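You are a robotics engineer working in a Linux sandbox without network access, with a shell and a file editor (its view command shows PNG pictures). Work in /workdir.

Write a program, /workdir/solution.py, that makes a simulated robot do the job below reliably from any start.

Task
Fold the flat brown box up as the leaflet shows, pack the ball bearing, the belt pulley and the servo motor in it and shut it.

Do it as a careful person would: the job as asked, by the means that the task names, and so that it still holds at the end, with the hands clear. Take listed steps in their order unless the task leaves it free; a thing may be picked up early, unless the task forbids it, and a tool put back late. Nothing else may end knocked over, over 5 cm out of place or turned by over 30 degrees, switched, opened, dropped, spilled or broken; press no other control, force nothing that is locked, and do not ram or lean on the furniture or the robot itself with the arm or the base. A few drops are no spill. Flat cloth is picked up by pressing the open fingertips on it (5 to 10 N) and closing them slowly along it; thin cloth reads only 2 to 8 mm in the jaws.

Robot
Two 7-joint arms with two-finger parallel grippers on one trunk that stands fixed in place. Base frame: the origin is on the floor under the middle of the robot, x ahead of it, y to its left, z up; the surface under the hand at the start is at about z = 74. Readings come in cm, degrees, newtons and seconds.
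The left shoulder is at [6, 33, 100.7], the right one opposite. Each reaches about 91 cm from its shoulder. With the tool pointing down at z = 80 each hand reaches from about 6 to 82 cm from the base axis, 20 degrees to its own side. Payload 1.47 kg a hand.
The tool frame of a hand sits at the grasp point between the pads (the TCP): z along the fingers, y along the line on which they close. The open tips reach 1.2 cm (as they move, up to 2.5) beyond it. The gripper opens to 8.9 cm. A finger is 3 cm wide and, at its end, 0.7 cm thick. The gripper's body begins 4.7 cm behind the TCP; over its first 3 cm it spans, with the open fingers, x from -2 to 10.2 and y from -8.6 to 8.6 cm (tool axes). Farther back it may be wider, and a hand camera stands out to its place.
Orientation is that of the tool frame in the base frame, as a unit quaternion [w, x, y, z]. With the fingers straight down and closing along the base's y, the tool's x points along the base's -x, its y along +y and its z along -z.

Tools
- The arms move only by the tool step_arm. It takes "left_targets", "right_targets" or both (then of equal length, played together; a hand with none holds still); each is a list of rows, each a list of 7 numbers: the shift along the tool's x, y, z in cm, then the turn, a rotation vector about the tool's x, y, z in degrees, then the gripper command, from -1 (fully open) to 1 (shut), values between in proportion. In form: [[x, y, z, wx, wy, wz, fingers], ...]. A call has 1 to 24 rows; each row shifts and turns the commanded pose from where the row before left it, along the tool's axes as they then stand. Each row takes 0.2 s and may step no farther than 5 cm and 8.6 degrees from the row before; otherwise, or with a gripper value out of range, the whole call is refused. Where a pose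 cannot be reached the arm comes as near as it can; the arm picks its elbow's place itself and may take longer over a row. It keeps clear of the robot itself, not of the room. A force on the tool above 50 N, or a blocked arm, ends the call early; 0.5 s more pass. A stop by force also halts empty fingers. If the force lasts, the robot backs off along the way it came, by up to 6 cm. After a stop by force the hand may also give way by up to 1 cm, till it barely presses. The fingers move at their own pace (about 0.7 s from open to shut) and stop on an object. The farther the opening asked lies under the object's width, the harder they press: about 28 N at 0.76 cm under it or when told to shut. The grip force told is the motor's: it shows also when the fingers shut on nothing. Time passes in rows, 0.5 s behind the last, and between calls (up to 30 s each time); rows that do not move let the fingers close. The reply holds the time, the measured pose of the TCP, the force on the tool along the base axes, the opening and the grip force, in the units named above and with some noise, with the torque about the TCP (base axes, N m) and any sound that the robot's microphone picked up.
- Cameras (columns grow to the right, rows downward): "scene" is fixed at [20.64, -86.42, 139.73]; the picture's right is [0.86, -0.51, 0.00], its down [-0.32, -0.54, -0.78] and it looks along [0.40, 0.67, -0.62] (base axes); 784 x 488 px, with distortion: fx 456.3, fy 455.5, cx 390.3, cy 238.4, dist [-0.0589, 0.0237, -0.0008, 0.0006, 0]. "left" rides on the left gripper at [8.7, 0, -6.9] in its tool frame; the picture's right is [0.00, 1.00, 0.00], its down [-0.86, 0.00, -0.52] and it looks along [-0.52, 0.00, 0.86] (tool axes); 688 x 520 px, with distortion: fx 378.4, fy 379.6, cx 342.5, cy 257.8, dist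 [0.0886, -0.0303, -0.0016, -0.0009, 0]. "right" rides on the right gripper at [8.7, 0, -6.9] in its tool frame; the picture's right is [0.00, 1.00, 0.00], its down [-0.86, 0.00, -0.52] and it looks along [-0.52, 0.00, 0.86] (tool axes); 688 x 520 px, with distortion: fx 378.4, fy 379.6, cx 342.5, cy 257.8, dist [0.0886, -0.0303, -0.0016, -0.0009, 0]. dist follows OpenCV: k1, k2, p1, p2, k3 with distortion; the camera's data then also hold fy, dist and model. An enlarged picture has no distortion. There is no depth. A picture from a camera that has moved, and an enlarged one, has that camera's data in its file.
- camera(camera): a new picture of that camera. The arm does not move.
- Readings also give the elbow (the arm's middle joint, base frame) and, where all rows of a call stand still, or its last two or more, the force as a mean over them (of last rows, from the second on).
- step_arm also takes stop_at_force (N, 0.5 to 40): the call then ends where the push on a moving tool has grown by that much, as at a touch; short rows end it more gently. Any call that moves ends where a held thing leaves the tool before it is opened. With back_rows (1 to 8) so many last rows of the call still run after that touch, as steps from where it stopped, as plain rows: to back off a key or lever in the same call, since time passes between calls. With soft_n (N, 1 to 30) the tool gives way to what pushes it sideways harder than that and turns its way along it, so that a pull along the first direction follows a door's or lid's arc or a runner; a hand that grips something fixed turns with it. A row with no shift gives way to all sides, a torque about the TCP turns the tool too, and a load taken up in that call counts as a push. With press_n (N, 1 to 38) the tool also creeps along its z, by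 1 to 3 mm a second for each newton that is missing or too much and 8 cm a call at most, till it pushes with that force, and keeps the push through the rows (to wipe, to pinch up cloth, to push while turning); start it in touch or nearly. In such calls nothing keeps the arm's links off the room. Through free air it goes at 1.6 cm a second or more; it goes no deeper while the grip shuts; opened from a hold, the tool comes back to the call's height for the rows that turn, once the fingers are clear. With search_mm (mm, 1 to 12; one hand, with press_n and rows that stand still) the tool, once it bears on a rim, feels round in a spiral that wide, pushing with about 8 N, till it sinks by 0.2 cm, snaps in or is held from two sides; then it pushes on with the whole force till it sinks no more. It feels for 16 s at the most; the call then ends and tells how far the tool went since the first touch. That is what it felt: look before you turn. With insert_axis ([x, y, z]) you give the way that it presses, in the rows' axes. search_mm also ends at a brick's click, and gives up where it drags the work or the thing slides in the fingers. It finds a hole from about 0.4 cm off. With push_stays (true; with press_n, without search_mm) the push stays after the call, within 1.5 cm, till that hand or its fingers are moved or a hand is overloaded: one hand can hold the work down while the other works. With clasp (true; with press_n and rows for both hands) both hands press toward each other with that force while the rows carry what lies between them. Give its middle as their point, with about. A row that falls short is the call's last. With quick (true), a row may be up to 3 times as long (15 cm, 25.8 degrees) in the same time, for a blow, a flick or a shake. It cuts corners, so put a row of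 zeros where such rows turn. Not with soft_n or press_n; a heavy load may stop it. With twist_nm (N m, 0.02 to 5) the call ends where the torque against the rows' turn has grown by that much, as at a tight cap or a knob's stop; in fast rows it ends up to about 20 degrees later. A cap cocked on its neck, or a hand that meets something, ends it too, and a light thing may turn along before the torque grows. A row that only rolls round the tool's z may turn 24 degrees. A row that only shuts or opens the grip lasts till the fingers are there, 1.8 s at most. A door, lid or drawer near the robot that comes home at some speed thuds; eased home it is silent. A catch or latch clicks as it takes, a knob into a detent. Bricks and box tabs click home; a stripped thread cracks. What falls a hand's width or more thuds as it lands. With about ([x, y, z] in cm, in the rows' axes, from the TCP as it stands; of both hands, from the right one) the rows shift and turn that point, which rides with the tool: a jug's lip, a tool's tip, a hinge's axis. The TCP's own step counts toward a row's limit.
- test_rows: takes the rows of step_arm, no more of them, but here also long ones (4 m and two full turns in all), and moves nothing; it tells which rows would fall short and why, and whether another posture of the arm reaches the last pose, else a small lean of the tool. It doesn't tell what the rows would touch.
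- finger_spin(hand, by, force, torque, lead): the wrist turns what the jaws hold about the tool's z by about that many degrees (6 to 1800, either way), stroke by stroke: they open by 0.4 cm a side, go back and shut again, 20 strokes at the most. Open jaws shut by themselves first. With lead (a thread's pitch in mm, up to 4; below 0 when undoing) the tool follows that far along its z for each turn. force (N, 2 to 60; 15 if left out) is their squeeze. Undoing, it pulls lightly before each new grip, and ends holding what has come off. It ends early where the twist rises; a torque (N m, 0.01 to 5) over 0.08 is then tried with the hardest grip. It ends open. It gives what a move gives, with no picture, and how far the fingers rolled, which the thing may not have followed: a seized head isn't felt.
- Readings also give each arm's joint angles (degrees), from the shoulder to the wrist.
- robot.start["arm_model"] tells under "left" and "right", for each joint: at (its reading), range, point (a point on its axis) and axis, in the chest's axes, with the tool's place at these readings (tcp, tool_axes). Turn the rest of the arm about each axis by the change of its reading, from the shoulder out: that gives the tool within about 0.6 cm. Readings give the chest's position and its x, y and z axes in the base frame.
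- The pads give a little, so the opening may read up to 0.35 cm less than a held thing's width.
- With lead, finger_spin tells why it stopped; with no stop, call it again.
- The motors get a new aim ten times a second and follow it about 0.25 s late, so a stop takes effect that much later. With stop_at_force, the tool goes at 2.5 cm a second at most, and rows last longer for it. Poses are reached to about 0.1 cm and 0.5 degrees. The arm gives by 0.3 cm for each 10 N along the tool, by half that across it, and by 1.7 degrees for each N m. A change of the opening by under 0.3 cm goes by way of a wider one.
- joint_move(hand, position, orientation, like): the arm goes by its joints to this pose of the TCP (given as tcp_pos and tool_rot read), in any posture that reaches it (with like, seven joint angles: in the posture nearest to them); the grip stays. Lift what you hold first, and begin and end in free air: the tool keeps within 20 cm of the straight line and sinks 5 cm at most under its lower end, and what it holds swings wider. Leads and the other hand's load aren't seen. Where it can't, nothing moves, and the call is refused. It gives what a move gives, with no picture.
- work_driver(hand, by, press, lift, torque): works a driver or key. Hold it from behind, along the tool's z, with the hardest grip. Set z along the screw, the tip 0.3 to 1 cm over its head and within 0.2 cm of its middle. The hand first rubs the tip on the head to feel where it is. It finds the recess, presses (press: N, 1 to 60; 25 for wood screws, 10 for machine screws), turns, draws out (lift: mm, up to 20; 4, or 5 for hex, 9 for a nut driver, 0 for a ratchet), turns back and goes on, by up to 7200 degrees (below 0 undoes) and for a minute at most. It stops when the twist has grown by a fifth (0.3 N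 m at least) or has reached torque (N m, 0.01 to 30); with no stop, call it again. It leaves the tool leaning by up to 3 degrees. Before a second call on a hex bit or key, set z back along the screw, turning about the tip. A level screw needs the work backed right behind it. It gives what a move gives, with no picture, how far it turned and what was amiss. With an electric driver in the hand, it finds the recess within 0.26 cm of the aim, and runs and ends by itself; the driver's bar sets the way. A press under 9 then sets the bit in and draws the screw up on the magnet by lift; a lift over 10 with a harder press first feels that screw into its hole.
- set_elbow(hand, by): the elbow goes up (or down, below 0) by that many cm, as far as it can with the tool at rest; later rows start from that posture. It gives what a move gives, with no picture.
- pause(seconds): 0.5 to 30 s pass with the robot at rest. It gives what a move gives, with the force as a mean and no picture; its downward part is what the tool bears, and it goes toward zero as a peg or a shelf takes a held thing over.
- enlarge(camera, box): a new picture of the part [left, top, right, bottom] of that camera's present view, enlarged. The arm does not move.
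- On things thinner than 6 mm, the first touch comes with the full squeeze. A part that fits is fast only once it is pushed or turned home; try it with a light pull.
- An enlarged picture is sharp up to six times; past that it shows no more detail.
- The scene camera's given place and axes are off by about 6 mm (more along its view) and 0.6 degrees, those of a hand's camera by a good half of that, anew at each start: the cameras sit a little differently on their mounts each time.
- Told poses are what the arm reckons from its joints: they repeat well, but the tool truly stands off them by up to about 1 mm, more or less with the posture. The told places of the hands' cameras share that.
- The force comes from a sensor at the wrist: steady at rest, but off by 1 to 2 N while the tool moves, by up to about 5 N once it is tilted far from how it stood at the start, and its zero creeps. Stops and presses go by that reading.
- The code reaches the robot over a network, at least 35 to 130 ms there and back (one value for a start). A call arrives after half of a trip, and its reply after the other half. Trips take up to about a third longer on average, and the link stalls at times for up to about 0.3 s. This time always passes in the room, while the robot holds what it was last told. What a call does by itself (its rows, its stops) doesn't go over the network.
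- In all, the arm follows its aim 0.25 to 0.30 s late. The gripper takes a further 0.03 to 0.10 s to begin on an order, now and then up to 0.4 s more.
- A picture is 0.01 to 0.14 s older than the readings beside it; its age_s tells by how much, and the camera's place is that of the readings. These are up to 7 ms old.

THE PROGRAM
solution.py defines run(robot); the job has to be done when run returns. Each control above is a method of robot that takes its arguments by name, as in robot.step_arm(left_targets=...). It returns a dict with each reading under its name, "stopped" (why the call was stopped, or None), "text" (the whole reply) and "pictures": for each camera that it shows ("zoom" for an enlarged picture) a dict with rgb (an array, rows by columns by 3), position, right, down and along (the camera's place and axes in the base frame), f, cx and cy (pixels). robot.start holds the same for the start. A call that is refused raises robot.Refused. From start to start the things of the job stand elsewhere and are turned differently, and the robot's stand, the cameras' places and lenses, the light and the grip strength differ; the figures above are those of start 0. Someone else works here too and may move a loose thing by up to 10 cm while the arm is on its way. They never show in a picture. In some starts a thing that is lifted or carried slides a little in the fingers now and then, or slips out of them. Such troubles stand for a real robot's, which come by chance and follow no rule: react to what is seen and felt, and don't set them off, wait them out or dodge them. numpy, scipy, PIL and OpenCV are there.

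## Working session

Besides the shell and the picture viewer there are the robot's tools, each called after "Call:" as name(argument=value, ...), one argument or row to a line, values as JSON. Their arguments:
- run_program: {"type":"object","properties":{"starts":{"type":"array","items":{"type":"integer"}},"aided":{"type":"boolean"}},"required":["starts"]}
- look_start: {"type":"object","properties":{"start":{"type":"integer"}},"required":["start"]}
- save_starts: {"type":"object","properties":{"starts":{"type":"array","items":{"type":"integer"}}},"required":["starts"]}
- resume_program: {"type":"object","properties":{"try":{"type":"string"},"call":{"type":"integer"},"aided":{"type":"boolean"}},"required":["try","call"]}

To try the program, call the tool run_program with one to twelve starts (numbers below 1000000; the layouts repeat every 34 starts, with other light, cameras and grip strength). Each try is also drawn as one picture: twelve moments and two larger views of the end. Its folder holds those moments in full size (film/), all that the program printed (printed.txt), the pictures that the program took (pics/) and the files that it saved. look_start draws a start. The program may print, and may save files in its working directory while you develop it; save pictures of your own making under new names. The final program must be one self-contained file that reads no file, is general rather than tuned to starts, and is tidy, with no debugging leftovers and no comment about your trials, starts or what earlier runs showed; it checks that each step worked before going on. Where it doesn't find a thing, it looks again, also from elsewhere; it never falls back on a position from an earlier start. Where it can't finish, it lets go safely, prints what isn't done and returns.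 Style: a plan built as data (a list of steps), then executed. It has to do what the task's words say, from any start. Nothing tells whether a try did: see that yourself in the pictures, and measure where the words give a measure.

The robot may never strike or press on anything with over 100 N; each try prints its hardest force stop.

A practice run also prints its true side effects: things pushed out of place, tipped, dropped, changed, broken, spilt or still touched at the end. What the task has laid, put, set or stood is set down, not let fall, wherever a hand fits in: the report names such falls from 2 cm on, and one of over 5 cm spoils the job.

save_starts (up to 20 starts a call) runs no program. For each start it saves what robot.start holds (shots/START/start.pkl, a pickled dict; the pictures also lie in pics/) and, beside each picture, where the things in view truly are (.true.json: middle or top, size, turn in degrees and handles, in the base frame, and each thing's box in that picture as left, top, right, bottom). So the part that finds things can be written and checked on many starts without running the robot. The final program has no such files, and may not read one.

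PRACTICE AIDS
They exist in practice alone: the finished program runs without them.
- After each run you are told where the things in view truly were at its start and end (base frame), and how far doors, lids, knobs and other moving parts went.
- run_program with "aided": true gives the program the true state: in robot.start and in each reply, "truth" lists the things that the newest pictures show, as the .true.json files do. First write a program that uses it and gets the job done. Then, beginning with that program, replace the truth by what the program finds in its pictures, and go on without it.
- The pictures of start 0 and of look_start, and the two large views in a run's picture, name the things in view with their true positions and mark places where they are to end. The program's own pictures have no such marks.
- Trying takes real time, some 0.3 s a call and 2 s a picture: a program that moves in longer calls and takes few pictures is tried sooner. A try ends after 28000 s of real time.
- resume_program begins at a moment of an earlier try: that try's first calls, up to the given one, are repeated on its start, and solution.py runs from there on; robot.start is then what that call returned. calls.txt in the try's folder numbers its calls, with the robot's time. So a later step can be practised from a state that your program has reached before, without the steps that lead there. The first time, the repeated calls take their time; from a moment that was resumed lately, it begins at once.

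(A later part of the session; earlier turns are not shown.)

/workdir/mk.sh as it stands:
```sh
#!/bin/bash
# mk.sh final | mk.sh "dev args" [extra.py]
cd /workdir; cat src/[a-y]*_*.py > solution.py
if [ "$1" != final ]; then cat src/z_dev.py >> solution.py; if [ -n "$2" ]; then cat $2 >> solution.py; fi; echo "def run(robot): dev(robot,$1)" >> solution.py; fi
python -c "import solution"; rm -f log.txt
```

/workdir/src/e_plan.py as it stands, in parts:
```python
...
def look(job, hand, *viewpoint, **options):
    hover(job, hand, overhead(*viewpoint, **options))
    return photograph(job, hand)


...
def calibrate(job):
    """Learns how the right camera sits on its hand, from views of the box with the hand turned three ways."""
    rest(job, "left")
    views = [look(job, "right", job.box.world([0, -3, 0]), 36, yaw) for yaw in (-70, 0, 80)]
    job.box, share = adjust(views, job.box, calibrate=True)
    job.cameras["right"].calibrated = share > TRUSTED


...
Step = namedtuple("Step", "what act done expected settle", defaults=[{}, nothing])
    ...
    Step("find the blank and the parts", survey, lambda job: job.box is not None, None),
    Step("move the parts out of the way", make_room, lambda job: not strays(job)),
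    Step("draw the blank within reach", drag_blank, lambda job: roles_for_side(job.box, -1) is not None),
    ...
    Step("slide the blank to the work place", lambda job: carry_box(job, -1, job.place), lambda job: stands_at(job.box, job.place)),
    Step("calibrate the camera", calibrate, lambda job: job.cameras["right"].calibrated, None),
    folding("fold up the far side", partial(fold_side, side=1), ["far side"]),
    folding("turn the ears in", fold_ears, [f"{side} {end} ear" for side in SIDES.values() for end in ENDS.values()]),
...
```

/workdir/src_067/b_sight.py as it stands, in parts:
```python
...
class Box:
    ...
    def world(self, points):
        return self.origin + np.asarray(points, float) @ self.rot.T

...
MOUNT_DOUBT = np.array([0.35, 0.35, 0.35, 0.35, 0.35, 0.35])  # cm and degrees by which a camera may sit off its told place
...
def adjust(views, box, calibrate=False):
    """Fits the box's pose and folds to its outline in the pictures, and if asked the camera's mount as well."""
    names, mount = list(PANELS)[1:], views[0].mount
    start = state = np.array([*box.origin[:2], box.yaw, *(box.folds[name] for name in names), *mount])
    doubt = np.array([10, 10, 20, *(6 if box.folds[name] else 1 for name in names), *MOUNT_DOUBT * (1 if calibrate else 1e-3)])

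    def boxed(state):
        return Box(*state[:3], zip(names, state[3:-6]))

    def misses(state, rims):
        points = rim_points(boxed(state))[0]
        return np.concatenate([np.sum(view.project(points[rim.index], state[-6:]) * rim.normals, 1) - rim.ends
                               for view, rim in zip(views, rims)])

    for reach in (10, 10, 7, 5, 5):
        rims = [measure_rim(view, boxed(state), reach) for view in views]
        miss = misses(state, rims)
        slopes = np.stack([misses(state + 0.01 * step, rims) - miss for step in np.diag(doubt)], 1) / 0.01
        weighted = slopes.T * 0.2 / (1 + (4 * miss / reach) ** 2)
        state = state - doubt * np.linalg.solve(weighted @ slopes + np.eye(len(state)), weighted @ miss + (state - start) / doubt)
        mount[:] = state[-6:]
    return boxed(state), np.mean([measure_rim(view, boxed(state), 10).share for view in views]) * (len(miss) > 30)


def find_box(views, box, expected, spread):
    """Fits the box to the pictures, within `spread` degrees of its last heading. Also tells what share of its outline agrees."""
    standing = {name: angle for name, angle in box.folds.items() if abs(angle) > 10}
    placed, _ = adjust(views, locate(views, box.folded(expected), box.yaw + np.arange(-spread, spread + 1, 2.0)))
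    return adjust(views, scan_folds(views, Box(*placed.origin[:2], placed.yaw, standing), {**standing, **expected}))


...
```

Call:
resume_program(
  try="067_start5",
  call=193,
  aided=true,
)

```text
start 5: the program ran to its end; ended at 490 s after 32 calls; force stops 0; side effects: none; picture: runs/073_start5/film.png
truly, at the start (base frame, cm): flat brown box middle [49.1, -13.9, 74.1], turned -153.0 degrees; ball bearing middle [47.6, 14.1, 74.9], turned 41.0 degrees; flat brown box inside top [49.2, -14.1, 74.3], turned -153.0 degrees; belt pulley middle [46.4, 21.8, 74.9], turned -112.0 degrees; servo motor middle [70.3, 11.8, 74.9], turned 120.0 degrees; flat brown box back wall middle [54.2, -24.0, 74.1], turned to -0.0 degrees (shut 90.0, open 0.0); flat brown box left side middle [60.5, -8.1, 74.1], turned to 0.0 degrees (shut 90.0, open 0.0); flat brown box left back ear middle [65.6, -18.1, 74.1], turned to 0.0 degrees (shut 90.0, open 0.0); flat brown box right side middle [37.7, -19.7, 74.1], turned to 0.0 degrees (shut 90.0, open 0.0); flat brown box front wall middle [43.9, -3.8, 74.1], turned to -0.0 degrees (shut 90.0, open 0.0); flat brown box right back ear middle [42.8, -29.8, 74.1], turned to 0.0 degrees (shut 90.0, open 0.0); flat brown box wall top middle [42.6, -1.2, 74.1], turned to -0.0 degrees (shut 90.0, open 0.0); flat brown box lid middle [59.1, -33.6, 74.1], turned to 0.0 degrees (shut 90.0, open 0.0); flat brown box left front ear middle [55.4, 1.9, 74.1], turned to -0.0 degrees (shut 90.0, open 0.0); flat brown box right front ear middle [32.6, -9.7, 74.1], turned to -0.0 degrees (shut 90.0, open 0.0); flat brown box inner wall middle [41.2, 1.5, 74.1], turned to -0.0 degrees (shut 90.0, open 0.0)
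truly, at the end (base frame, cm): flat brown box middle [50.7, -17.3, 74.2], turned 179.0 degrees; ball bearing middle [47.6, 14.1, 74.9], turned 41.0 degrees; flat brown box inside top [50.7, -17.5, 74.3], turned 179.0 degrees; belt pulley middle [46.4, 21.8, 74.9], turned -112.0 degrees; servo motor middle [70.3, 11.8, 74.9], turned 120.0 degrees; flat brown box right back ear middle [43.2, -26.1, 76.9], turned to 78.9 degrees (shut 90.0, open 0.0); flat brown box lid middle [50.3, -39.5, 74.1], turned to 0.1 degrees (shut 90.0, open 0.0); flat brown box right lid wing middle [38.5, -39.6, 74.2], turned to 0.1 degrees (shut 90.0, open 0.0); flat brown box left back ear middle [57.8, -26.3, 76.8], turned to 79.1 degrees (shut 90.0, open 0.0); flat brown box back wall middle [50.5, -28.7, 74.2], turned to -0.1 degrees (shut 90.0, open 0.0); flat brown box lid flap middle [50.1, -49.8, 74.2], turned to 0.0 degrees (shut 90.0, open 0.0); flat brown box left lid wing middle [62.0, -40.0, 74.2], turned to 0.6 degrees (shut 90.0, open 0.0); flat brown box right side middle [40.5, -17.2, 76.8], turned to 88.8 degrees (shut 90.0, open 0.0); flat brown box wall top middle [50.8, -9.0, 79.5], turned to 80.5 degrees (shut 90.0, open 0.0); flat brown box right front ear middle [43.5, -8.9, 76.9], turned to 89.6 degrees (shut 90.0, open 0.0); flat brown box front wall middle [50.8, -8.7, 76.8], turned to 89.5 degrees (shut 90.0, open 0.0)
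truly, parts that move: flat brown box back wall turns from 90 (shut) to 0 (open) degrees: -0 at the start, -1.8 to -0 on the way, -0.1 at the end; flat brown box left side turns from 90 (shut) to 0 (open) degrees: 0 at the start, 0 to 90.2 on the way, 90 at the end; flat brown box left back ear turns from 90 (shut) to 0 (open) degrees: 0 at the start, 0 to 79.2 on the way, 79.1 at the end; flat brown box right side turns from 90 (shut) to 0 (open) degrees: 0 at the start, 0 to 89.6 on the way, 88.8 at the end; flat brown box front wall turns from 90 (shut) to 0 (open) degrees: -0 at the start, -0 to 90.5 on the way, 89.5 at the end; flat brown box right back ear turns from 90 (shut) to 0 (open) degrees: 0 at the start, 0 to 79 on the way, 78.9 at the end; flat brown box wall top turns from 90 (shut) to 0 (open) degrees: -0 at the start, -0 to 94.3 on the way, 80.5 at the end; flat brown box lid turns from 90 (shut) to 0 (open) degrees: 0 at the start, 0 to 0.1 on the way, 0.1 at the end
```

```bash
cd /workdir; cut -c1-175 $(ls -d runs/*/ | tail -1)/log.txt | sed 's/ q\[[^]]*\]//' | grep -v jm | sed -n '6,$p'
```

```text
  5 touch L[-8.96 15.62 3.41] w8.61 
  6 mv L[-8.73 8.08 4.19]F[-0.8 4.8 7.1] w8.76/3N R[10.15 -2.21 2.20]F[0.9 -2.8 1.4] w0.33/25N box[0.0 -0.1 0.1]0/0 Sn=83 Eff=90 Efn=129 FW=90 WT=63
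  7 mv L[-6.61 6.73 3.89]F[-5.0 3.4 4.8] w8.73 Sn=88 Efn=91 WT=64 IW=30
  8 mv L[-6.53 5.17 3.32]F[-2.0 1.7 3.8] w8.76/3N Sn=87 Eff=89 Efn=89 FW=86 WT=75 IW=40
  9 mv L[-9.35 4.98 3.27]F[2.5 -1.0 2.7] w8.67/2N R[9.98 -1.96 2.19]F[-2.2 -0.6 2.1] w0.33/25N box[-0.2 0.1 0.1]1/0 Sf=89 Sn=88 FW=85 WT=73 IW=46
 10 mv L[-8.34 7.36 2.76]F[-0.8 0.6 2.7] w8.64/1N box[-0.0 0.1 0.1]0/0 Sf=90 FW=84 WT=75
 11 mv L[-5.50 8.10 2.43]F[-0.7 -0.0 1.7] w8.61 FW=83 WT=73 IW=44
 12 mv L[-5.47 6.65 2.57] w5.52 WT=72 IW=48
 13 mv L[-5.49 6.43 2.67]F[0.1 -0.7 1.8] w5.88 box[0.0 0.0 0.1]0/0 FW=82 WT=71 IW=46
 14 mv L[-5.51 6.82 2.12]F[-0.2 -0.4 1.9] w4.89 box[-0.1 0.1 0.1]0/0 Sn=90 FW=84 WT=73 IW=55 STOP stopped in row 2 (left hand): the held thing left the tool
 15 mv L[-5.46 7.21 1.61] w3.81/2N box[-0.0 0.2 0.2]0/0 Sn=89 FW=87 WT=76 IW=66
 16 mv L[-5.49 7.39 1.45]F[-0.2 -0.9 1.9] w3.48/1N box[-0.0 0.1 0.1]0/0 Eff=90 Efn=90 FW=88 WT=86 IW=61 STOP stopped in row 2 (left hand): the held thing left the tool
 17 mv L[-5.53 7.63 0.78]F[-0.2 -0.3 3.5] w2.61 box[-0.1 0.1 0.1]0/0 Sn=90 FW=89 WT=94 IW=66
 18 mv L[-5.49 7.99 0.81]F[0.5 -1.7 3.6] w2.07/23N box[-0.1 0.2 0.1]0/0 Sn=89 WT=83 IW=84
 19 mv L[-5.46 8.34 0.87]F[2.8 -4.2 -0.4] w1.44/28N R[10.08 -1.96 2.56]F[-3.5 2.1 4.5] w0.33/25N box[-0.0 0.2 0.5]0/2 Sn=88 FW=90 WT=69 IW=106 BW=-2
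 20 mv L[-5.46 8.25 0.71]F[-1.2 1.6 5.8] w0.93/28N R[10.17 -2.20 2.26]F[1.4 -3.0 0.2] w0.27/25N box[0.0 -0.1 0.2]0/0 WT=70 IW=110 BW=-1
 21 mv L[-5.53 8.41 0.78]F[3.4 -2.9 -1.2] w1.41/28N R[10.06 -1.86 2.54]F[-2.6 0.7 5.2] w0.33/25N box[-0.1 0.3 0.5]0/2 WT=68 IW=112 BW=-2
 22 mv L[-5.54 8.22 0.59]F[-1.5 1.7 3.7] w0.93/24N R[10.10 -2.20 2.23]F[1.1 -3.4 0.4] w0.33/25N box[0.0 -0.1 0.2]0/0 Sn=89 WT=80 IW=100 BW=-1 !heard: click, click
 23 mv L[-5.52 8.28 7.45] box[0.0 0.0 0.2]0/0 IW=99
 24 mv L[-5.48 8.24 13.45] box[-0.0 0.1 0.2]0/0 
 25 mv R[10.01 -2.24 11.21]F[-0.4 -0.9 -1.4] w3.00 BW=0
 26 mv L[-5.52 8.20 19.24] w8.88 
 28 mv R[9.98 -2.21 19.37] w8.88 
see 2 1.00 d[-0.16 -0.07] -0.07 
The box is folded, packed and shut.
END Sf=90 Sn=89 Eff=90 Efn=90 Ebf=79 Ebn=79 FW=90 WT=80 IW=99 Wf=1 {'ball bearing': '[-3.6 31.3 0.9]', 'belt pulley': '[-5.0 39.0 0.9]', 'servo motor': '[19.1 29.4 0.9]'}
```

```bash
cd /workdir; python - <<'E'
p='src/e_plan.py'; s=open(p).read()
s=s.replace('''    views = [look(job, "right", job.box.world([0, -3, 0]), 36, yaw) for yaw in (-70, 0, 80)]
    job.box, share = adjust(views, job.box, calibrate=True)
''','''    point = np.clip(job.box.world([0, -7, 0])[:2], (46, -32), (53, -12))
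    views = [look(job, "right", point, 44, yaw) for yaw in (-70, 0, 80)]
    job.box, share = adjust(views, find_box(views, job.box, {}, 10)[0], calibrate=True)
''')
line='''    Step("calibrate the camera", calibrate, lambda job: job.cameras["right"].calibrated, None),
'''
s=s.replace(line,'').replace('''    Step("move the parts out''',line+'''    Step("move the parts out''')
open(p,'w').write(s)
p='src/b_sight.py'; s=open(p).read()
s=s.replace('''    doubt = np.array([10, 10, 20, *(6 if box.folds[name] else 1 for name in names), *MOUNT_DOUBT * (1 if calibrate else 1e-3)])''','''    play = [6 if box.folds[name] else 2 if name.endswith(" ear") else 0.3 for name in names]
    doubt = np.array([10, 10, 20, *play, *MOUNT_DOUBT * (1 if calibrate else 1e-3)])''')
open(p,'w').write(s)
s=open('sm').read(); s=s.replace("int(step)>=5","int(step)>=2"); open('sm','w').write(s)
E
./mk.sh "0,99,None,3"
```

```text
(no output)
```

Call:
run_program(
  starts=[1,9,15,30,3,4],
  aided=true,
)

```text
start 1: the program ran to its end; ended at 1026 s after 466 calls; force stops 2, the hardest at 50 N; side effects: none; picture: runs/074_start1/film.png
truly, at the start (base frame, cm): flat brown box middle [55.8, -27.1, 74.1], turned -176.0 degrees; ball bearing middle [46.9, 18.7, 74.9], turned -112.0 degrees; flat brown box inside top [55.8, -27.3, 74.3], turned -176.0 degrees; belt pulley middle [60.0, 9.9, 74.9], turned 75.0 degrees; servo motor middle [77.6, 13.3, 74.9], turned -85.0 degrees; flat brown box back wall middle [56.5, -38.4, 74.1], turned to -0.0 degrees (shut 90.0, open 0.0); flat brown box right side middle [43.0, -27.9, 74.1], turned to 0.0 degrees (shut 90.0, open 0.0); flat brown box left side middle [68.6, -26.3, 74.1], turned to 0.0 degrees (shut 90.0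, open 0.0); flat brown box right back ear middle [43.7, -39.2, 74.1], turned to 0.0 degrees (shut 90.0, open 0.0); flat brown box left back ear middle [69.3, -37.5, 74.1], turned to 0.0 degrees (shut 90.0, open 0.0); flat brown box front wall middle [55.1, -15.8, 74.1], turned to -0.0 degrees (shut 90.0, open 0.0); flat brown box lid middle [57.2, -49.2, 74.1], turned to 0.0 degrees (shut 90.0, open 0.0); flat brown box wall top middle [54.9, -12.8, 74.1], turned to -0.0 degrees (shut 90.0, open 0.0); flat brown box right front ear middle [42.3, -16.7, 74.1], turned to -0.0 degrees (shut 90.0, open 0.0); flat brown box left front ear middle [67.8, -15.1, 74.1], turned to -0.0 degrees (shut 90.0, open 0.0); flat brown box inner wall middle [54.7, -9.9, 74.1], turned to -0.0 degrees (shut 90.0, open 0.0)
truly, at the end (base frame, cm): flat brown box middle [51.6, -6.1, 74.1], turned 179.0 degrees; servo motor middle [57.2, -5.1, 75.2], turned -90.0 degrees; flat brown box wall top middle [51.7, 2.2, 79.5], turned to 79.8 degrees (shut 90.0, open 0.0); flat brown box front wall middle [51.7, 2.5, 76.8], turned to 89.6 degrees (shut 90.0, open 0.0); flat brown box inner wall middle [51.7, 1.8, 77.0], turned to 99.3 degrees (shut 90.0, open 0.0); flat brown box lid flap middle [51.7, 1.5, 76.9], turned to 89.3 degrees (shut 90.0, open 0.0); flat brown box left front ear middle [59.0, 2.1, 76.8], turned to 89.6 degrees (shut 90.0, open 0.0); flat brown box back wall middle [51.5, -14.8, 76.8], turned to 90.1 degrees (shut 90.0, open 0.0); blue plug middle [62.6, 47.6, 74.7], turned -93.0 degrees; flat brown box lid middle [51.6, -6.6, 79.3], turned to 90.9 degrees (shut 90.0, open 0.0); flat brown box right lid wing middle [41.9, -6.2, 77.2], turned to 90.6 degrees (shut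 90.0, open 0.0); flat brown box right side middle [41.4, -6.0, 76.8], turned to 89.3 degrees (shut 90.0, open 0.0); flat brown box left lid wing middle [61.3, -6.5, 77.2], turned to 90.4 degrees (shut 90.0, open 0.0); flat brown box left side middle [61.8, -6.3, 76.8], turned to 89.3 degrees (shut 90.0, open 0.0)
truly, parts that move: flat brown box back wall turns from 90 (shut) to 0 (open) degrees: -0 at the start, -1.8 to 90.5 on the way, 90.1 at the end; flat brown box right side turns from 90 (shut) to 0 (open) degrees: 0 at the start, 0 to 143 on the way, 89.3 at the end; flat brown box left side turns from 90 (shut) to 0 (open) degrees: 0 at the start, 0 to 138.6 on the way, 89.3 at the end; flat brown box right back ear turns from 90 (shut) to 0 (open) degrees: 0 at the start, -16.7 to 152.3 on the way, 89.7 at the end; flat brown box left back ear turns from 90 (shut) to 0 (open) degrees: 0 at the start, -7.1 to 151.5 on the way, 89.7 at the end; flat brown box front wall turns from 90 (shut) to 0 (open) degrees: -0 at the start, -0 to 93.8 on the way, 89.6 at the end; flat brown box lid turns from 90 (shut) to 0 (open) degrees: 0 at the start, -0.1 to 90.9 on the way, 90.9 at the end; flat brown box wall top turns from 90 (shut) to 0 (open) degrees: -0 at the start, -0.1 to 98.2 on the way, 79.8 at the end

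start 9: the program ran to its end; ended at 701 s after 325 calls; force stops 0; side effects: none; picture: runs/074_start9/film.png
truly, at the start (base frame, cm): flat brown box middle [61.6, -28.5, 74.1], turned 169.0 degrees; ball bearing middle [47.9, 4.5, 74.9], turned 59.0 degrees; flat brown box inside top [61.5, -28.6, 74.3], turned 169.0 degrees; belt pulley middle [74.6, -3.3, 74.9], turned 158.0 degrees; servo motor middle [45.0, -9.3, 74.9], turned 97.0 degrees; flat brown box right back ear middle [46.9, -37.1, 74.1], turned to 0.0 degrees (shut 90.0, open 0.0); flat brown box right lid wing middle [45.8, -48.3, 74.1], turned to 0.0 degrees (shut 90.0, open 0.0); flat brown box back wall middle [59.4, -39.6, 74.1], turned to -0.0 degrees (shut 90.0, open 0.0); flat brown box lid middle [57.4, -50.2, 74.1], turned to 0.0 degrees (shut 90.0, open 0.0); flat brown box right front ear middle [51.1, -15.0, 74.1], turned to -0.0 degrees (shut 90.0, open 0.0); flat brown box right side middle [49.0, -26.1, 74.1], turned to 0.0 degrees (shut 90.0, open 0.0); flat brown box lid flap middle [55.5, -60.4, 74.1], turned to 0.0 degrees (shut 90.0, open 0.0); flat brown box inner wall middle [64.8, -11.5, 74.1], turned to -0.0 degrees (shut 90.0, open 0.0); flat brown box wall top middle [64.3, -14.4, 74.1], turned to -0.0 degrees (shut 90.0, open 0.0); flat brown box left lid wing middle [68.9, -52.8, 74.1], turned to 0.0 degrees (shut 90.0, open 0.0); flat brown box left back ear middle [72.0, -41.9, 74.1], turned to 0.0 degrees (shut 90.0, open 0.0)
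truly, at the end (base frame, cm): flat brown box middle [51.1, -17.4, 74.2], turned -180.0 degrees; ball bearing middle [48.0, 13.5, 74.9], turned 59.0 degrees; flat brown box inside top [51.1, -17.6, 74.3], turned -180.0 degrees; belt pulley middle [69.9, 13.0, 74.9], turned 159.0 degrees; servo motor middle [57.5, 13.4, 74.9], turned 100.0 degrees; blue plug middle [62.6, 37.6, 74.7], turned -93.0 degrees; flat brown box right back ear middle [43.8, -26.3, 76.9], turned to 78.8 degrees (shut 90.0, open 0.0); flat brown box lid middle [51.2, -39.5, 74.1], turned to 0.0 degrees (shut 90.0, open 0.0); flat brown box right lid wing middle [39.4, -39.9, 74.2], turned to 0.2 degrees (shut 90.0, open 0.0); flat brown box left back ear middle [58.4, -26.2, 76.8], turned to 78.7 degrees (shut 90.0, open 0.0); flat brown box back wall middle [51.1, -28.7, 74.2], turned to -0.0 degrees (shut 90.0, open 0.0); flat brown box lid flap middle [51.3, -49.9, 74.2], turned to 0.0 degrees (shut 90.0, open 0.0); flat brown box left lid wing middle [63.0, -39.8, 74.2], turned to 0.1 degrees (shut 90.0, open 0.0); flat brown box right side middle [40.9, -17.4, 76.8], turned to 89.0 degrees (shut 90.0, open 0.0); flat brown box wall top middle [51.0, -9.0, 79.5], turned to 84.6 degrees (shut 90.0, open 0.0); flat brown box right front ear middle [43.8, -9.1, 76.9], turned to 89.6 degrees (shut 90.0, open 0.0)
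truly, parts that move: flat brown box right back ear turns from 90 (shut) to 0 (open) degrees: 0 at the start, -19.6 to 152.3 on the way, 78.8 at the end; flat brown box right lid wing turns from 90 (shut) to 0 (open) degrees: 0 at the start, 0 to 0.2 on the way, 0.2 at the end; flat brown box back wall turns from 90 (shut) to 0 (open) degrees: -0 at the start, -1.8 to 0.1 on the way, -0 at the end; flat brown box lid turns from 90 (shut) to 0 (open) degrees: 0 at the start, -0.1 to 0.1 on the way, 0 at the end; flat brown box right front ear turns from 90 (shut) to 0 (open) degrees: -0 at the start, -19.6 to 151.1 on the way, 89.6 at the end; flat brown box right side turns from 90 (shut) to 0 (open) degrees: 0 at the start, 0 to 144.3 on the way, 89 at the end; flat brown box lid flap turns from 90 (shut) to 0 (open) degrees: 0 at the start, 0 to 0 on the way, 0 at the end; flat brown box inner wall turns from 90 (shut) to 0 (open) degrees: -0 at the start, -0 to 107.4 on the way, 94.6 at the end

start 15: the program ran to its end; ended at 119 s after 59 calls; force stops 0; side effects: none; picture: runs/074_start15/film.png
truly, at the start (base frame, cm): flat brown box middle [55.0, -31.3, 74.1], turned -165.0 degrees; ball bearing middle [41.4, 2.2, 74.9], turned 178.0 degrees; flat brown box inside top [55.0, -31.4, 74.3], turned -165.0 degrees; belt pulley middle [56.1, 2.6, 74.9], turned -135.0 degrees; servo motor middle [50.6, -4.6, 74.9], turned 169.0 degrees; flat brown box right side middle [42.6, -34.5, 74.1], turned to 0.0 degrees (shut 90.0, open 0.0); flat brown box inner wall middle [50.6, -14.6, 74.1], turned to -0.0 degrees (shut 90.0, open 0.0); flat brown box right back ear middle [45.5, -45.4, 74.1], turned to 0.0 degrees (shut 90.0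, open 0.0); flat brown box right front ear middle [39.7, -23.7, 74.1], turned to -0.0 degrees (shut 90.0, open 0.0); flat brown box wall top middle [51.3, -17.4, 74.1], turned to -0.0 degrees (shut 90.0, open 0.0); flat brown box front wall middle [52.1, -20.3, 74.1], turned to -0.0 degrees (shut 90.0, open 0.0); flat brown box back wall middle [57.9, -42.2, 74.1], turned to -0.0 degrees (shut 90.0, open 0.0); blue plug middle [57.6, 37.6, 74.7], turned -93.0 degrees; flat brown box left front ear middle [64.5, -17.1, 74.1], turned to -0.0 degrees (shut 90.0, open 0.0); flat brown box right lid wing middle [49.4, -56.0, 74.1], turned to 0.0 degrees (shut 90.0, open 0.0); flat brown box lid middle [60.7, -52.6, 74.1], turned to 0.0 degrees (shut 90.0, open 0.0)
truly, at the end (base frame, cm): flat brown box middle [53.2, -18.8, 74.1], turned -169.0 degrees; ball bearing middle [41.0, 13.4, 74.9], turned 179.0 degrees; flat brown box inside top [53.3, -18.9, 74.3], turned -169.0 degrees; belt pulley middle [56.0, 13.6, 74.9], turned -135.0 degrees; servo motor middle [65.4, 13.3, 74.9], turned 169.0 degrees; flat brown box right side middle [40.6, -21.2, 74.2], turned to 0.1 degrees (shut 90.0, open 0.0); flat brown box right back ear middle [42.8, -32.3, 74.2], turned to 0.1 degrees (shut 90.0, open 0.0); flat brown box back wall middle [55.4, -29.9, 74.1], turned to -0.0 degrees (shut 90.0, open 0.0); flat brown box right front ear middle [38.5, -10.2, 74.2], turned to -0.0 degrees (shut 90.0, open 0.0); flat brown box right lid wing middle [46.0, -43.1, 74.2], turned to 0.0 degrees (shut 90.0, open 0.0); flat brown box front wall middle [51.0, -7.7, 74.2], turned to 0.0 degrees (shut 90.0, open 0.0); flat brown box wall top middle [50.5, -4.7, 74.2], turned to 0.0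 degrees (shut 90.0, open 0.0); flat brown box lid middle [57.5, -40.5, 74.1], turned to 0.0 degrees (shut 90.0, open 0.0); flat brown box inner wall middle [49.9, -1.8, 74.2], turned to 0.0 degrees (shut 90.0, open 0.0); flat brown box left side middle [65.8, -16.3, 74.2], turned to 0.2 degrees (shut 90.0, open 0.0); flat brown box left back ear middle [67.9, -27.4, 74.2], turned to 0.2 degrees (shut 90.0, open 0.0)
truly, parts that move: flat brown box right side turns from 90 (shut) to 0 (open) degrees: 0 at the start, 0 to 0.1 on the way, 0.1 at the end; flat brown box inner wall turns from 90 (shut) to 0 (open) degrees: -0 at the start, -0 to -0 on the way, 0 at the end; flat brown box right back ear turns from 90 (shut) to 0 (open) degrees: 0 at the start, 0 to 0.1 on the way, 0.1 at the end; flat brown box right front ear turns from 90 (shut) to 0 (open) degrees: -0 at the start, -0 to -0 on the way, -0 at the end; flat brown box wall top turns from 90 (shut) to 0 (open) degrees: -0 at the start, -0 to -0 on the way, 0 at the end; flat brown box front wall turns from 90 (shut) to 0 (open) degrees: -0 at the start, -0 to -0 on the way, 0 at the end; flat brown box back wall turns from 90 (shut) to 0 (open) degrees: -0 at the start, -0 to -0 on the way, -0 at the end; flat brown box left front ear turns from 90 (shut) to 0 (open) degrees: -0 at the start, -0 to -0 on the way, 0 at the end

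start 30: the program ran to its end; ended at 274 s after 125 calls; force stops 3, the hardest at 50 N; side effects: none; picture: runs/074_start30/film.png
truly, at the start (base frame, cm): flat brown box middle [59.0, -8.6, 74.1], turned 152.0 degrees; ball bearing middle [50.8, 26.8, 74.9], turned 87.0 degrees; flat brown box inside top [58.9, -8.8, 74.3], turned 152.0 degrees; belt pulley middle [64.0, 18.9, 74.9], turned 65.0 degrees; servo motor middle [74.2, 10.8, 74.9], turned -25.0 degrees; flat brown box right back ear middle [42.4, -12.6, 74.1], turned to 0.0 degrees (shut 90.0, open 0.0); flat brown box right side middle [47.6, -2.7, 74.1], turned to 0.0 degrees (shut 90.0, open 0.0); flat brown box back wall middle [53.7, -18.6, 74.1], turned to -0.0 degrees (shut 90.0, open 0.0); flat brown box right lid wing middle [38.1, -23.0, 74.1], turned to 0.0 degrees (shut 90.0, open 0.0); flat brown box lid middle [48.7, -28.2, 74.1], turned to 0.0 degrees (shut 90.0, open 0.0); flat brown box right front ear middle [52.9, 7.3, 74.1], turned to -0.0 degrees (shut 90.0, open 0.0); flat brown box front wall middle [64.3, 1.4, 74.1], turned to -0.0 degrees (shut 90.0, open 0.0); flat brown box left back ear middle [65.1, -24.5, 74.1], turned to 0.0 degrees (shut 90.0, open 0.0); flat brown box wall top middle [65.6, 4.0, 74.1], turned to -0.0 degrees (shut 90.0, open 0.0); flat brown box left side middle [70.3, -14.6, 74.1], turned to 0.0 degrees (shut 90.0, open 0.0); flat brown box lid flap middle [43.9, -37.4, 74.1], turned to 0.0 degrees (shut 90.0, open 0.0)
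truly, at the end (base frame, cm): flat brown box middle [60.5, -9.6, 74.1], turned 150.0 degrees; ball bearing middle [50.8, 26.8, 74.9], turned 87.0 degrees; flat brown box inside top [60.4, -9.7, 74.3], turned 150.0 degrees; belt pulley middle [64.0, 18.9, 74.9], turned 65.0 degrees; servo motor middle [72.3, 22.9, 74.9], turned -26.0 degrees; flat brown box right front ear middle [54.9, 6.5, 74.3], turned to -0.0 degrees (shut 90.0, open 0.0); flat brown box left lid wing middle [59.6, -34.9, 74.2], turned to 0.1 degrees (shut 90.0, open 0.0); flat brown box lid middle [49.6, -28.8, 74.2], turned to -0.1 degrees (shut 90.0, open 0.0); flat brown box left back ear middle [66.1, -25.7, 74.2], turned to 0.4 degrees (shut 90.0, open 0.0); flat brown box back wall middle [54.9, -19.4, 74.2], turned to 0.0 degrees (shut 90.0, open 0.0); flat brown box right side middle [49.3, -3.3, 74.3], turned to 3.2 degrees (shut 90.0, open 0.0); flat brown box lid flap middle [44.5, -37.8, 74.1], turned to 0.0 degrees (shut 90.0, open 0.0); blue plug middle [62.6, 52.6, 74.7], turned -93.0 degrees; flat brown box inner wall middle [69.0, 5.4, 74.2], turned to -0.0 degrees (shut 90.0, open 0.0); flat brown box right lid wing middle [39.2, -23.3, 74.2], turned to -0.0 degrees (shut 90.0, open 0.0); flat brown box wall top middle [67.6, 2.9, 74.2], turned to -0.1 degrees (shut 90.0, open 0.0)
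truly, parts that move: flat brown box right back ear turns from 90 (shut) to 0 (open) degrees: 0 at the start, 0 to 0.1 on the way, 0.1 at the end; flat brown box right side turns from 90 (shut) to 0 (open) degrees: 0 at the start, 0 to 14.1 on the way, 3.2 at the end; flat brown box back wall turns from 90 (shut) to 0 (open) degrees: -0 at the start, -0 to 0.1 on the way, 0 at the end; flat brown box right lid wing turns from 90 (shut) to 0 (open) degrees: 0 at the start, 0 to 0 on the way, -0 at the end; flat brown box lid turns from 90 (shut) to 0 (open) degrees: 0 at the start, -0.2 to 0 on the way, -0.1 at the end; flat brown box right front ear turns from 90 (shut) to 0 (open) degrees: -0 at the start, -0 to -0 on the way, -0 at the end; flat brown box front wall turns from 90 (shut) to 0 (open) degrees: -0 at the start, -0 to 0.5 on the way, 0.4 at the end; flat brown box left back ear turns from 90 (shut) to 0 (open) degrees: 0 at the start, 0 to 0.4 on the way, 0.4 at the end

start 3: the program ran to its end; ended at 875 s after 391 calls; force stops 0; side effects: none; picture: runs/074_start3/film.png
truly, at the start (base frame, cm): flat brown box middle [48.8, 6.3, 74.1], turned 140.0 degrees; ball bearing middle [71.7, 21.0, 74.9], turned -12.0 degrees; flat brown box inside top [48.7, 6.2, 74.3], turned 140.0 degrees; belt pulley middle [46.1, 30.3, 74.9], turned -75.0 degrees; servo motor middle [38.4, 26.1, 74.9], turned -154.0 degrees; flat brown box lid middle [34.7, -10.7, 74.1], turned to -0.0 degrees (shut 90.0, open 0.0); flat brown box back wall middle [41.6, -2.4, 74.1], turned to -0.0 degrees (shut 90.0, open 0.0); flat brown box left lid wing middle [43.6, -18.5, 74.1], turned to 0.0 degrees (shut 90.0, open 0.0); flat brown box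 right front ear middle [46.2, 23.2, 74.1], turned to 0.0 degrees (shut 90.0, open 0.0); flat brown box left back ear middle [51.5, -10.5, 74.1], turned to 0.0 degrees (shut 90.0, open 0.0); flat brown box right lid wing middle [25.5, -3.5, 74.1], turned to 0.0 degrees (shut 90.0, open 0.0); flat brown box right back ear middle [31.8, 5.8, 74.1], turned to 0.0 degrees (shut 90.0, open 0.0); flat brown box lid flap middle [28.1, -18.7, 74.1], turned to 0.0 degrees (shut 90.0, open 0.0); flat brown box right side middle [39.0, 14.5, 74.1], turned to 0.0 degrees (shut 90.0, open 0.0); flat brown box left side middle [58.7, -1.8, 74.1], turned to -0.0 degrees (shut 90.0, open 0.0); flat brown box front wall middle [56.1, 15.1, 74.1], turned to -0.0 degrees (shut 90.0, open 0.0)
truly, at the end (base frame, cm): flat brown box middle [51.6, -6.1, 74.1], turned 180.0 degrees; servo motor middle [57.3, -4.9, 75.2], turned 179.0 degrees; flat brown box wall top middle [51.6, 2.2, 79.5], turned to 80.0 degrees (shut 90.0, open 0.0); flat brown box front wall middle [51.6, 2.5, 76.8], turned to 89.6 degrees (shut 90.0, open 0.0); flat brown box inner wall middle [51.6, 1.8, 77.0], turned to 99.1 degrees (shut 90.0, open 0.0); flat brown box lid flap middle [51.6, 1.5, 76.9], turned to 89.2 degrees (shut 90.0, open 0.0); flat brown box back wall middle [51.5, -14.8, 76.8], turned to 90.1 degrees (shut 90.0, open 0.0); flat brown box lid middle [51.6, -6.6, 79.3], turned to 91.0 degrees (shut 90.0, open 0.0); blue plug middle [57.6, 52.6, 74.7], turned -93.0 degrees; flat brown box right lid wing middle [41.9, -6.2, 77.2], turned to 90.5 degrees (shut 90.0, open 0.0); flat brown box right side middle [41.4, -6.0, 76.8], turned to 89.3 degrees (shut 90.0, open 0.0); flat brown box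 left lid wing middle [61.2, -6.4, 77.2], turned to 90.4 degrees (shut 90.0, open 0.0); flat brown box left side middle [61.7, -6.2, 76.8], turned to 89.3 degrees (shut 90.0, open 0.0)
truly, parts that move: flat brown box lid turns from 90 (shut) to 0 (open) degrees: -0 at the start, -0.6 to 91 on the way, 91 at the end; flat brown box back wall turns from 90 (shut) to 0 (open) degrees: -0 at the start, -1.8 to 90.5 on the way, 90.1 at the end; flat brown box left lid wing turns from 90 (shut) to 0 (open) degrees: 0 at the start, 0 to 172 on the way, 90.4 at the end; flat brown box right front ear turns from 90 (shut) to 0 (open) degrees: 0 at the start, -17.6 to 151.8 on the way, 89.6 at the end; flat brown box left back ear turns from 90 (shut) to 0 (open) degrees: 0 at the start, -8 to 152 on the way, 89.7 at the end; flat brown box right lid wing turns from 90 (shut) to 0 (open) degrees: 0 at the start, 0 to 172 on the way, 90.5 at the end; flat brown box right back ear turns from 90 (shut) to 0 (open) degrees: 0 at the start, -17.6 to 151.8 on the way, 89.7 at the end; flat brown box lid flap turns from 90 (shut) to 0 (open) degrees: 0 at the start, 0 to 111.3 on the way, 89.2 at the end

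start 4: the program ran to its end; ended at 825 s after 375 calls; force stops 0; side effects: none; picture: runs/074_start4/film.png
truly, at the start (base frame, cm): flat brown box middle [57.1, -11.5, 74.1], turned 176.0 degrees; ball bearing middle [64.2, 15.6, 74.9], turned -74.0 degrees; flat brown box inside top [57.1, -11.7, 74.3], turned 176.0 degrees; belt pulley middle [65.1, 25.3, 74.9], turned 76.0 degrees; servo motor middle [56.3, 15.7, 74.9], turned 77.0 degrees; flat brown box back wall middle [56.2, -22.8, 74.1], turned to -0.0 degrees (shut 90.0, open 0.0); flat brown box right back ear middle [43.5, -21.7, 74.1], turned to 0.0 degrees (shut 90.0, open 0.0); flat brown box right side middle [44.3, -10.5, 74.1], turned to 0.0 degrees (shut 90.0, open 0.0); flat brown box lid middle [55.4, -33.6, 74.1], turned to 0.0 degrees (shut 90.0, open 0.0); flat brown box right lid wing middle [43.6, -33.0, 74.1], turned to 0.0 degrees (shut 90.0, open 0.0); flat brown box left back ear middle [69.0, -23.7, 74.1], turned to 0.0 degrees (shut 90.0, open 0.0); flat brown box front wall middle [57.9, -0.2, 74.1], turned to -0.0 degrees (shut 90.0, open 0.0); flat brown box right front ear middle [45.2, 0.7, 74.1], turned to -0.0 degrees (shut 90.0, open 0.0); flat brown box left side middle [69.9, -12.5, 74.1], turned to 0.0 degrees (shut 90.0, open 0.0); flat brown box wall top middle [58.2, 2.8, 74.1], turned to -0.0 degrees (shut 90.0, open 0.0); flat brown box left lid wing middle [67.1, -34.8, 74.1], turned to 0.0 degrees (shut 90.0, open 0.0)
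truly, at the end (base frame, cm): flat brown box middle [51.6, -6.3, 74.1], turned 179.0 degrees; servo motor middle [57.5, -5.2, 75.2], turned 88.0 degrees; flat brown box wall top middle [51.7, 2.1, 79.5], turned to 79.9 degrees (shut 90.0, open 0.0); flat brown box front wall middle [51.7, 2.4, 76.8], turned to 89.6 degrees (shut 90.0, open 0.0); flat brown box inner wall middle [51.7, 1.7, 77.0], turned to 99.2 degrees (shut 90.0, open 0.0); flat brown box lid flap middle [51.7, 1.4, 76.8], turned to 88.7 degrees (shut 90.0, open 0.0); flat brown box left front ear middle [58.9, 2.0, 76.8], turned to 89.6 degrees (shut 90.0, open 0.0); flat brown box back wall middle [51.5, -14.9, 76.8], turned to 90.1 degrees (shut 90.0, open 0.0); flat brown box lid middle [51.6, -6.7, 79.2], turned to 91.6 degrees (shut 90.0, open 0.0); flat brown box right lid wing middle [41.9, -6.3, 77.1], turned to 90.5 degrees (shut 90.0, open 0.0); flat brown box right side middle [41.4, -6.1, 76.8], turned to 89.4 degrees (shut 90.0, open 0.0); blue plug middle [62.6, 52.6, 74.7], turned -93.0 degrees; flat brown box left lid wing middle [61.3, -6.6, 77.1], turned to 90.1 degrees (shut 90.0, open 0.0); flat brown box left side middle [61.8, -6.4, 76.8], turned to 89.4 degrees (shut 90.0, open 0.0)
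truly, parts that move: flat brown box back wall turns from 90 (shut) to 0 (open) degrees: -0 at the start, -1.8 to 90.5 on the way, 90.1 at the end; flat brown box right back ear turns from 90 (shut) to 0 (open) degrees: 0 at the start, -18.9 to 151.9 on the way, 89.7 at the end; flat brown box right side turns from 90 (shut) to 0 (open) degrees: 0 at the start, 0 to 144 on the way, 89.4 at the end; flat brown box lid turns from 90 (shut) to 0 (open) degrees: 0 at the start, -0.1 to 91.6 on the way, 91.6 at the end; flat brown box right lid wing turns from 90 (shut) to 0 (open) degrees: 0 at the start, 0 to 172 on the way, 90.5 at the end; flat brown box left back ear turns from 90 (shut) to 0 (open) degrees: 0 at the start, -8.7 to 152.1 on the way, 89.7 at the end; flat brown box front wall turns from 90 (shut) to 0 (open) degrees: -0 at the start, -0.1 to 90.5 on the way, 89.6 at the end; flat brown box right front ear turns from 90 (shut) to 0 (open) degrees: -0 at the start, -18.9 to 151.5 on the way, 89.6 at the end
```

```bash
cd /workdir; ./sm 074
```

```text
--- 074_start1
[0] place [51.0 -17.0 74.0] box [56.0 -27.8 74.0] 4
[1] see 3 0.99 d[-0.04 -0.17] 0.07 LID=2/0 [-0.31 0.41 -0.42 0.11 -0.27 -0.01]
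[4]   67 mv L[1.38 2.50 0.49]F[-1.1 1.0 2.6] R[-15.77 -0.12 1.64] box[1.1 0.3 0.1]1/0 Sn=0 STOP stopped in row 4 (left hand): the force on the tool passed its limit at 50 N (the readings are from after the
[4] stops so far: 1, the hardest at 50 N
[4] Trouble in 'fold up the near side': stopped in row 4 (left hand): the force on the tool passed its limit at 50 N (the readings are from after the stop); the commanded pose is now the measured one
[4]   94 mv R[-16.13 0.00 1.82] box[0.4 0.2 0.1]-0/0 Sn=2 STOP stopped in row 4 (left hand): the force on the tool passed its limit at 50 N (the readings are from after the
[4] stops so far: 2, the hardest at 50 N
[4] Trouble in 'fold up the near side': stopped in row 4 (left hand): the force on the tool passed its limit at 50 N (the readings are from after the stop); the commanded pose is now the measured one
[4] see 2 0.99 d[-0.10 -0.10] 0.73
[4] see 2 0.99 d[-0.05 -0.13] 0.13
[15] see 3 0.99 d[ 0.03 -0.27] 0.71 LID=88/91
[15] The box is folded, packed and shut.
[15] END Sf=89 Sn=89 Eff=90 Efn=90 Ebf=90 Ebn=90 FW=90 WT=80 IW=99 BW=90 LID=91 Wf=90 Wn=91 FL=89 {'ball bearing': '[-5.7 0.9 1.2]', 'belt pulley': '[0.1 -1.3 1.2]', 'servo motor': '[5.6 1.1 1.2]'}
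worst pose error 0.27
--- 074_start15
[0] place [51.0 -17.0 74.0] box [55.2 -31.4 74.0] 15
[1] see 3 1.00 d[-0.02 0.03] -0.03 [0.13 0.19 -0.23 -0.11 -0.10 -0.04]
[3] Giving up: it found no way there; nothing moved
[3] Not done: draw the blank within reach; fold up the near side; slide the blank to the work place; fold up the far side; turn the ears in; lift the front; roll the front wall over the ears and lock it; slide the tray to the left; ra
[3] END {'ball bearing': '[-5.8 33.9 0.9]', 'belt pulley': '[8.9 31.3 0.9]', 'servo motor': '[18.1 29.2 0.9]'}
worst pose error 0.04
--- 074_start3
[0] place [51.0 -17.0 74.0] box [48.8 6.2 74.0] -40
[1] see 3 0.99 d[ 0.04 -0.05] 0.22 [-0.24 0.11 0.24 -0.12 0.29 0.09]
[15] see 3 0.97 d[-0.11 -0.31] -0.85 LID=89/91
[15] The box is folded, packed and shut.
[15] END Sf=89 Sn=89 Eff=90 Efn=90 Ebf=90 Ebn=90 FW=90 WT=80 IW=99 BW=90 LID=91 Wf=90 Wn=90 FL=89 {'ball bearing': '[-5.5 1.1 1.2]', 'belt pulley': '[-0.1 -1.4 1.2]', 'servo motor': '[5.7 1.2 1.2]'}
worst pose error 0.31
--- 074_start30
[0] place [51.0 -17.0 74.0] box [59.0 -8.8 74.0] -28
[1] see 3 1.00 d[ 0.03 -0.01] 0.13 [0.05 0.07 -0.56 0.20 -0.05 -0.02]
[4]   59 mv L[-16.04 0.03 1.43] box[1.0 -0.1 0.1]-1/0 Sn=0 STOP stopped in row 3 (right hand): the force on the tool passed its limit at 50 N (the readings are from after the
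[4] stops so far: 1, the hardest at 50 N
[4] Trouble in 'fold up the near side': stopped in row 3 (right hand): the force on the tool passed its limit at 50 N (the readings are from after the stop); the commanded pose is now the measured one
[4]   87 mv L[-16.18 -0.04 1.75] box[0.4 -0.0 0.1]-0/0 Sn=0 STOP stopped in row 3 (right hand): the force on the tool passed its limit at 50 N (the readings are from after the
[4] stops so far: 2, the hardest at 50 N
[4] Trouble in 'fold up the near side': stopped in row 3 (right hand): the force on the tool passed its limit at 50 N (the readings are from after the stop); the commanded pose is now the measured one
[4] see 2 1.00 d[ 0.06 0.01] -0.27
[4]   115 mv L[-16.15 -0.10 2.13]F[-18.2 2.1 1.4] R[1.13 -2.45 0.47]F[3.5 -3.8 33.9] box[0.4 0.0 0.1]-1/0 Sn=3 STOP stopped in row 5 (right hand): the force on the tool passed its limit at 50 N (the readings are from
[4] stops so far: 3, the hardest at 50 N
[4] Trouble in 'fold up the near side': stopped in row 5 (right hand): the force on the tool passed its limit at 50 N (the readings are from after the stop); the commanded pose is now the measured one
[4] see 2 1.00 d[-0.01 0.02] 0.41
[4] Not done: fold up the near side; slide the blank to the work place; fold up the far side; turn the ears in; lift the front; roll the front wall over the ears and lock it; slide the tray to the left; raise the back wall and fold th
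[4] END Sn=3 {'ball bearing': '[-26.6 26.7 0.9]', 'belt pulley': '[-11.2 26.4 0.9]', 'servo motor': '[-6.0 34.0 0.9]'}
worst pose error 0.07
--- 074_start4
[0] see 3 0.92 d[-0.11 -0.00] -0.17
[0] place [51.0 -17.0 74.0] box [57.0 -11.5 74.0] -4
[1] see 3 0.89 d[ 0.19 0.40] -0.30
[1] see 3 0.99 d[-0.03 0.07] -0.42 [0.26 0.18 0.86 0.29 0.39 0.04]
[8] see 2 0.98 d[ 0.04 0.01] 0.25 FW=49/43 WT=12/18
[15] see 3 0.99 d[ 0.11 -0.06] 0.29 WT=34/80 LID=89/92
[15] The box is folded, packed and shut.
[15] END Sf=89 Sn=89 Eff=90 Efn=90 Ebf=90 Ebn=90 FW=90 WT=80 IW=99 BW=90 LID=92 Wf=90 Wn=90 FL=89 {'ball bearing': '[-5.2 1.2 1.2]', 'belt pulley': '[0.3 -1.3 1.2]', 'servo motor': '[5.9 1.2 1.2]'}
worst pose error 0.13
--- 074_start9
[0] place [51.0 -17.0 74.0] box [62.1 -28.0 74.0] -11
[1] see 3 0.86 d[ 0.59 0.59] 0.05
[1] see 3 1.00 d[ 0.05 -0.01] 0.21 [0.31 0.39 0.24 -0.18 0.28 0.01]
[8] see 2 1.00 d[ 0.05 -0.01] -0.27 IW=1/7
[9] see 2 1.00 d[ 0.10 -0.02] -0.05 WT=28/81
[9] see 2 1.00 d[ 0.06 -0.02] 0.29 WT=27/84
[9] see 2 1.00 d[ 0.02 0.01] 0.56 WT=29/85
[9] Not done: roll the front wall over the ears and lock it; slide the tray to the left; raise the back wall and fold the lid's wings and flap; pack the ball bearing; pack the belt pulley; pack the servo motor; shut the lid
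[9] END Sf=90 Sn=89 Eff=90 Efn=90 Ebf=79 Ebn=79 FW=90 WT=85 IW=95 {'ball bearing': '[-3.1 30.9 0.9]', 'belt pulley': '[18.8 30.4 0.9]', 'servo motor': '[6.4 30.8 0.9]'}
worst pose error 0.11
```

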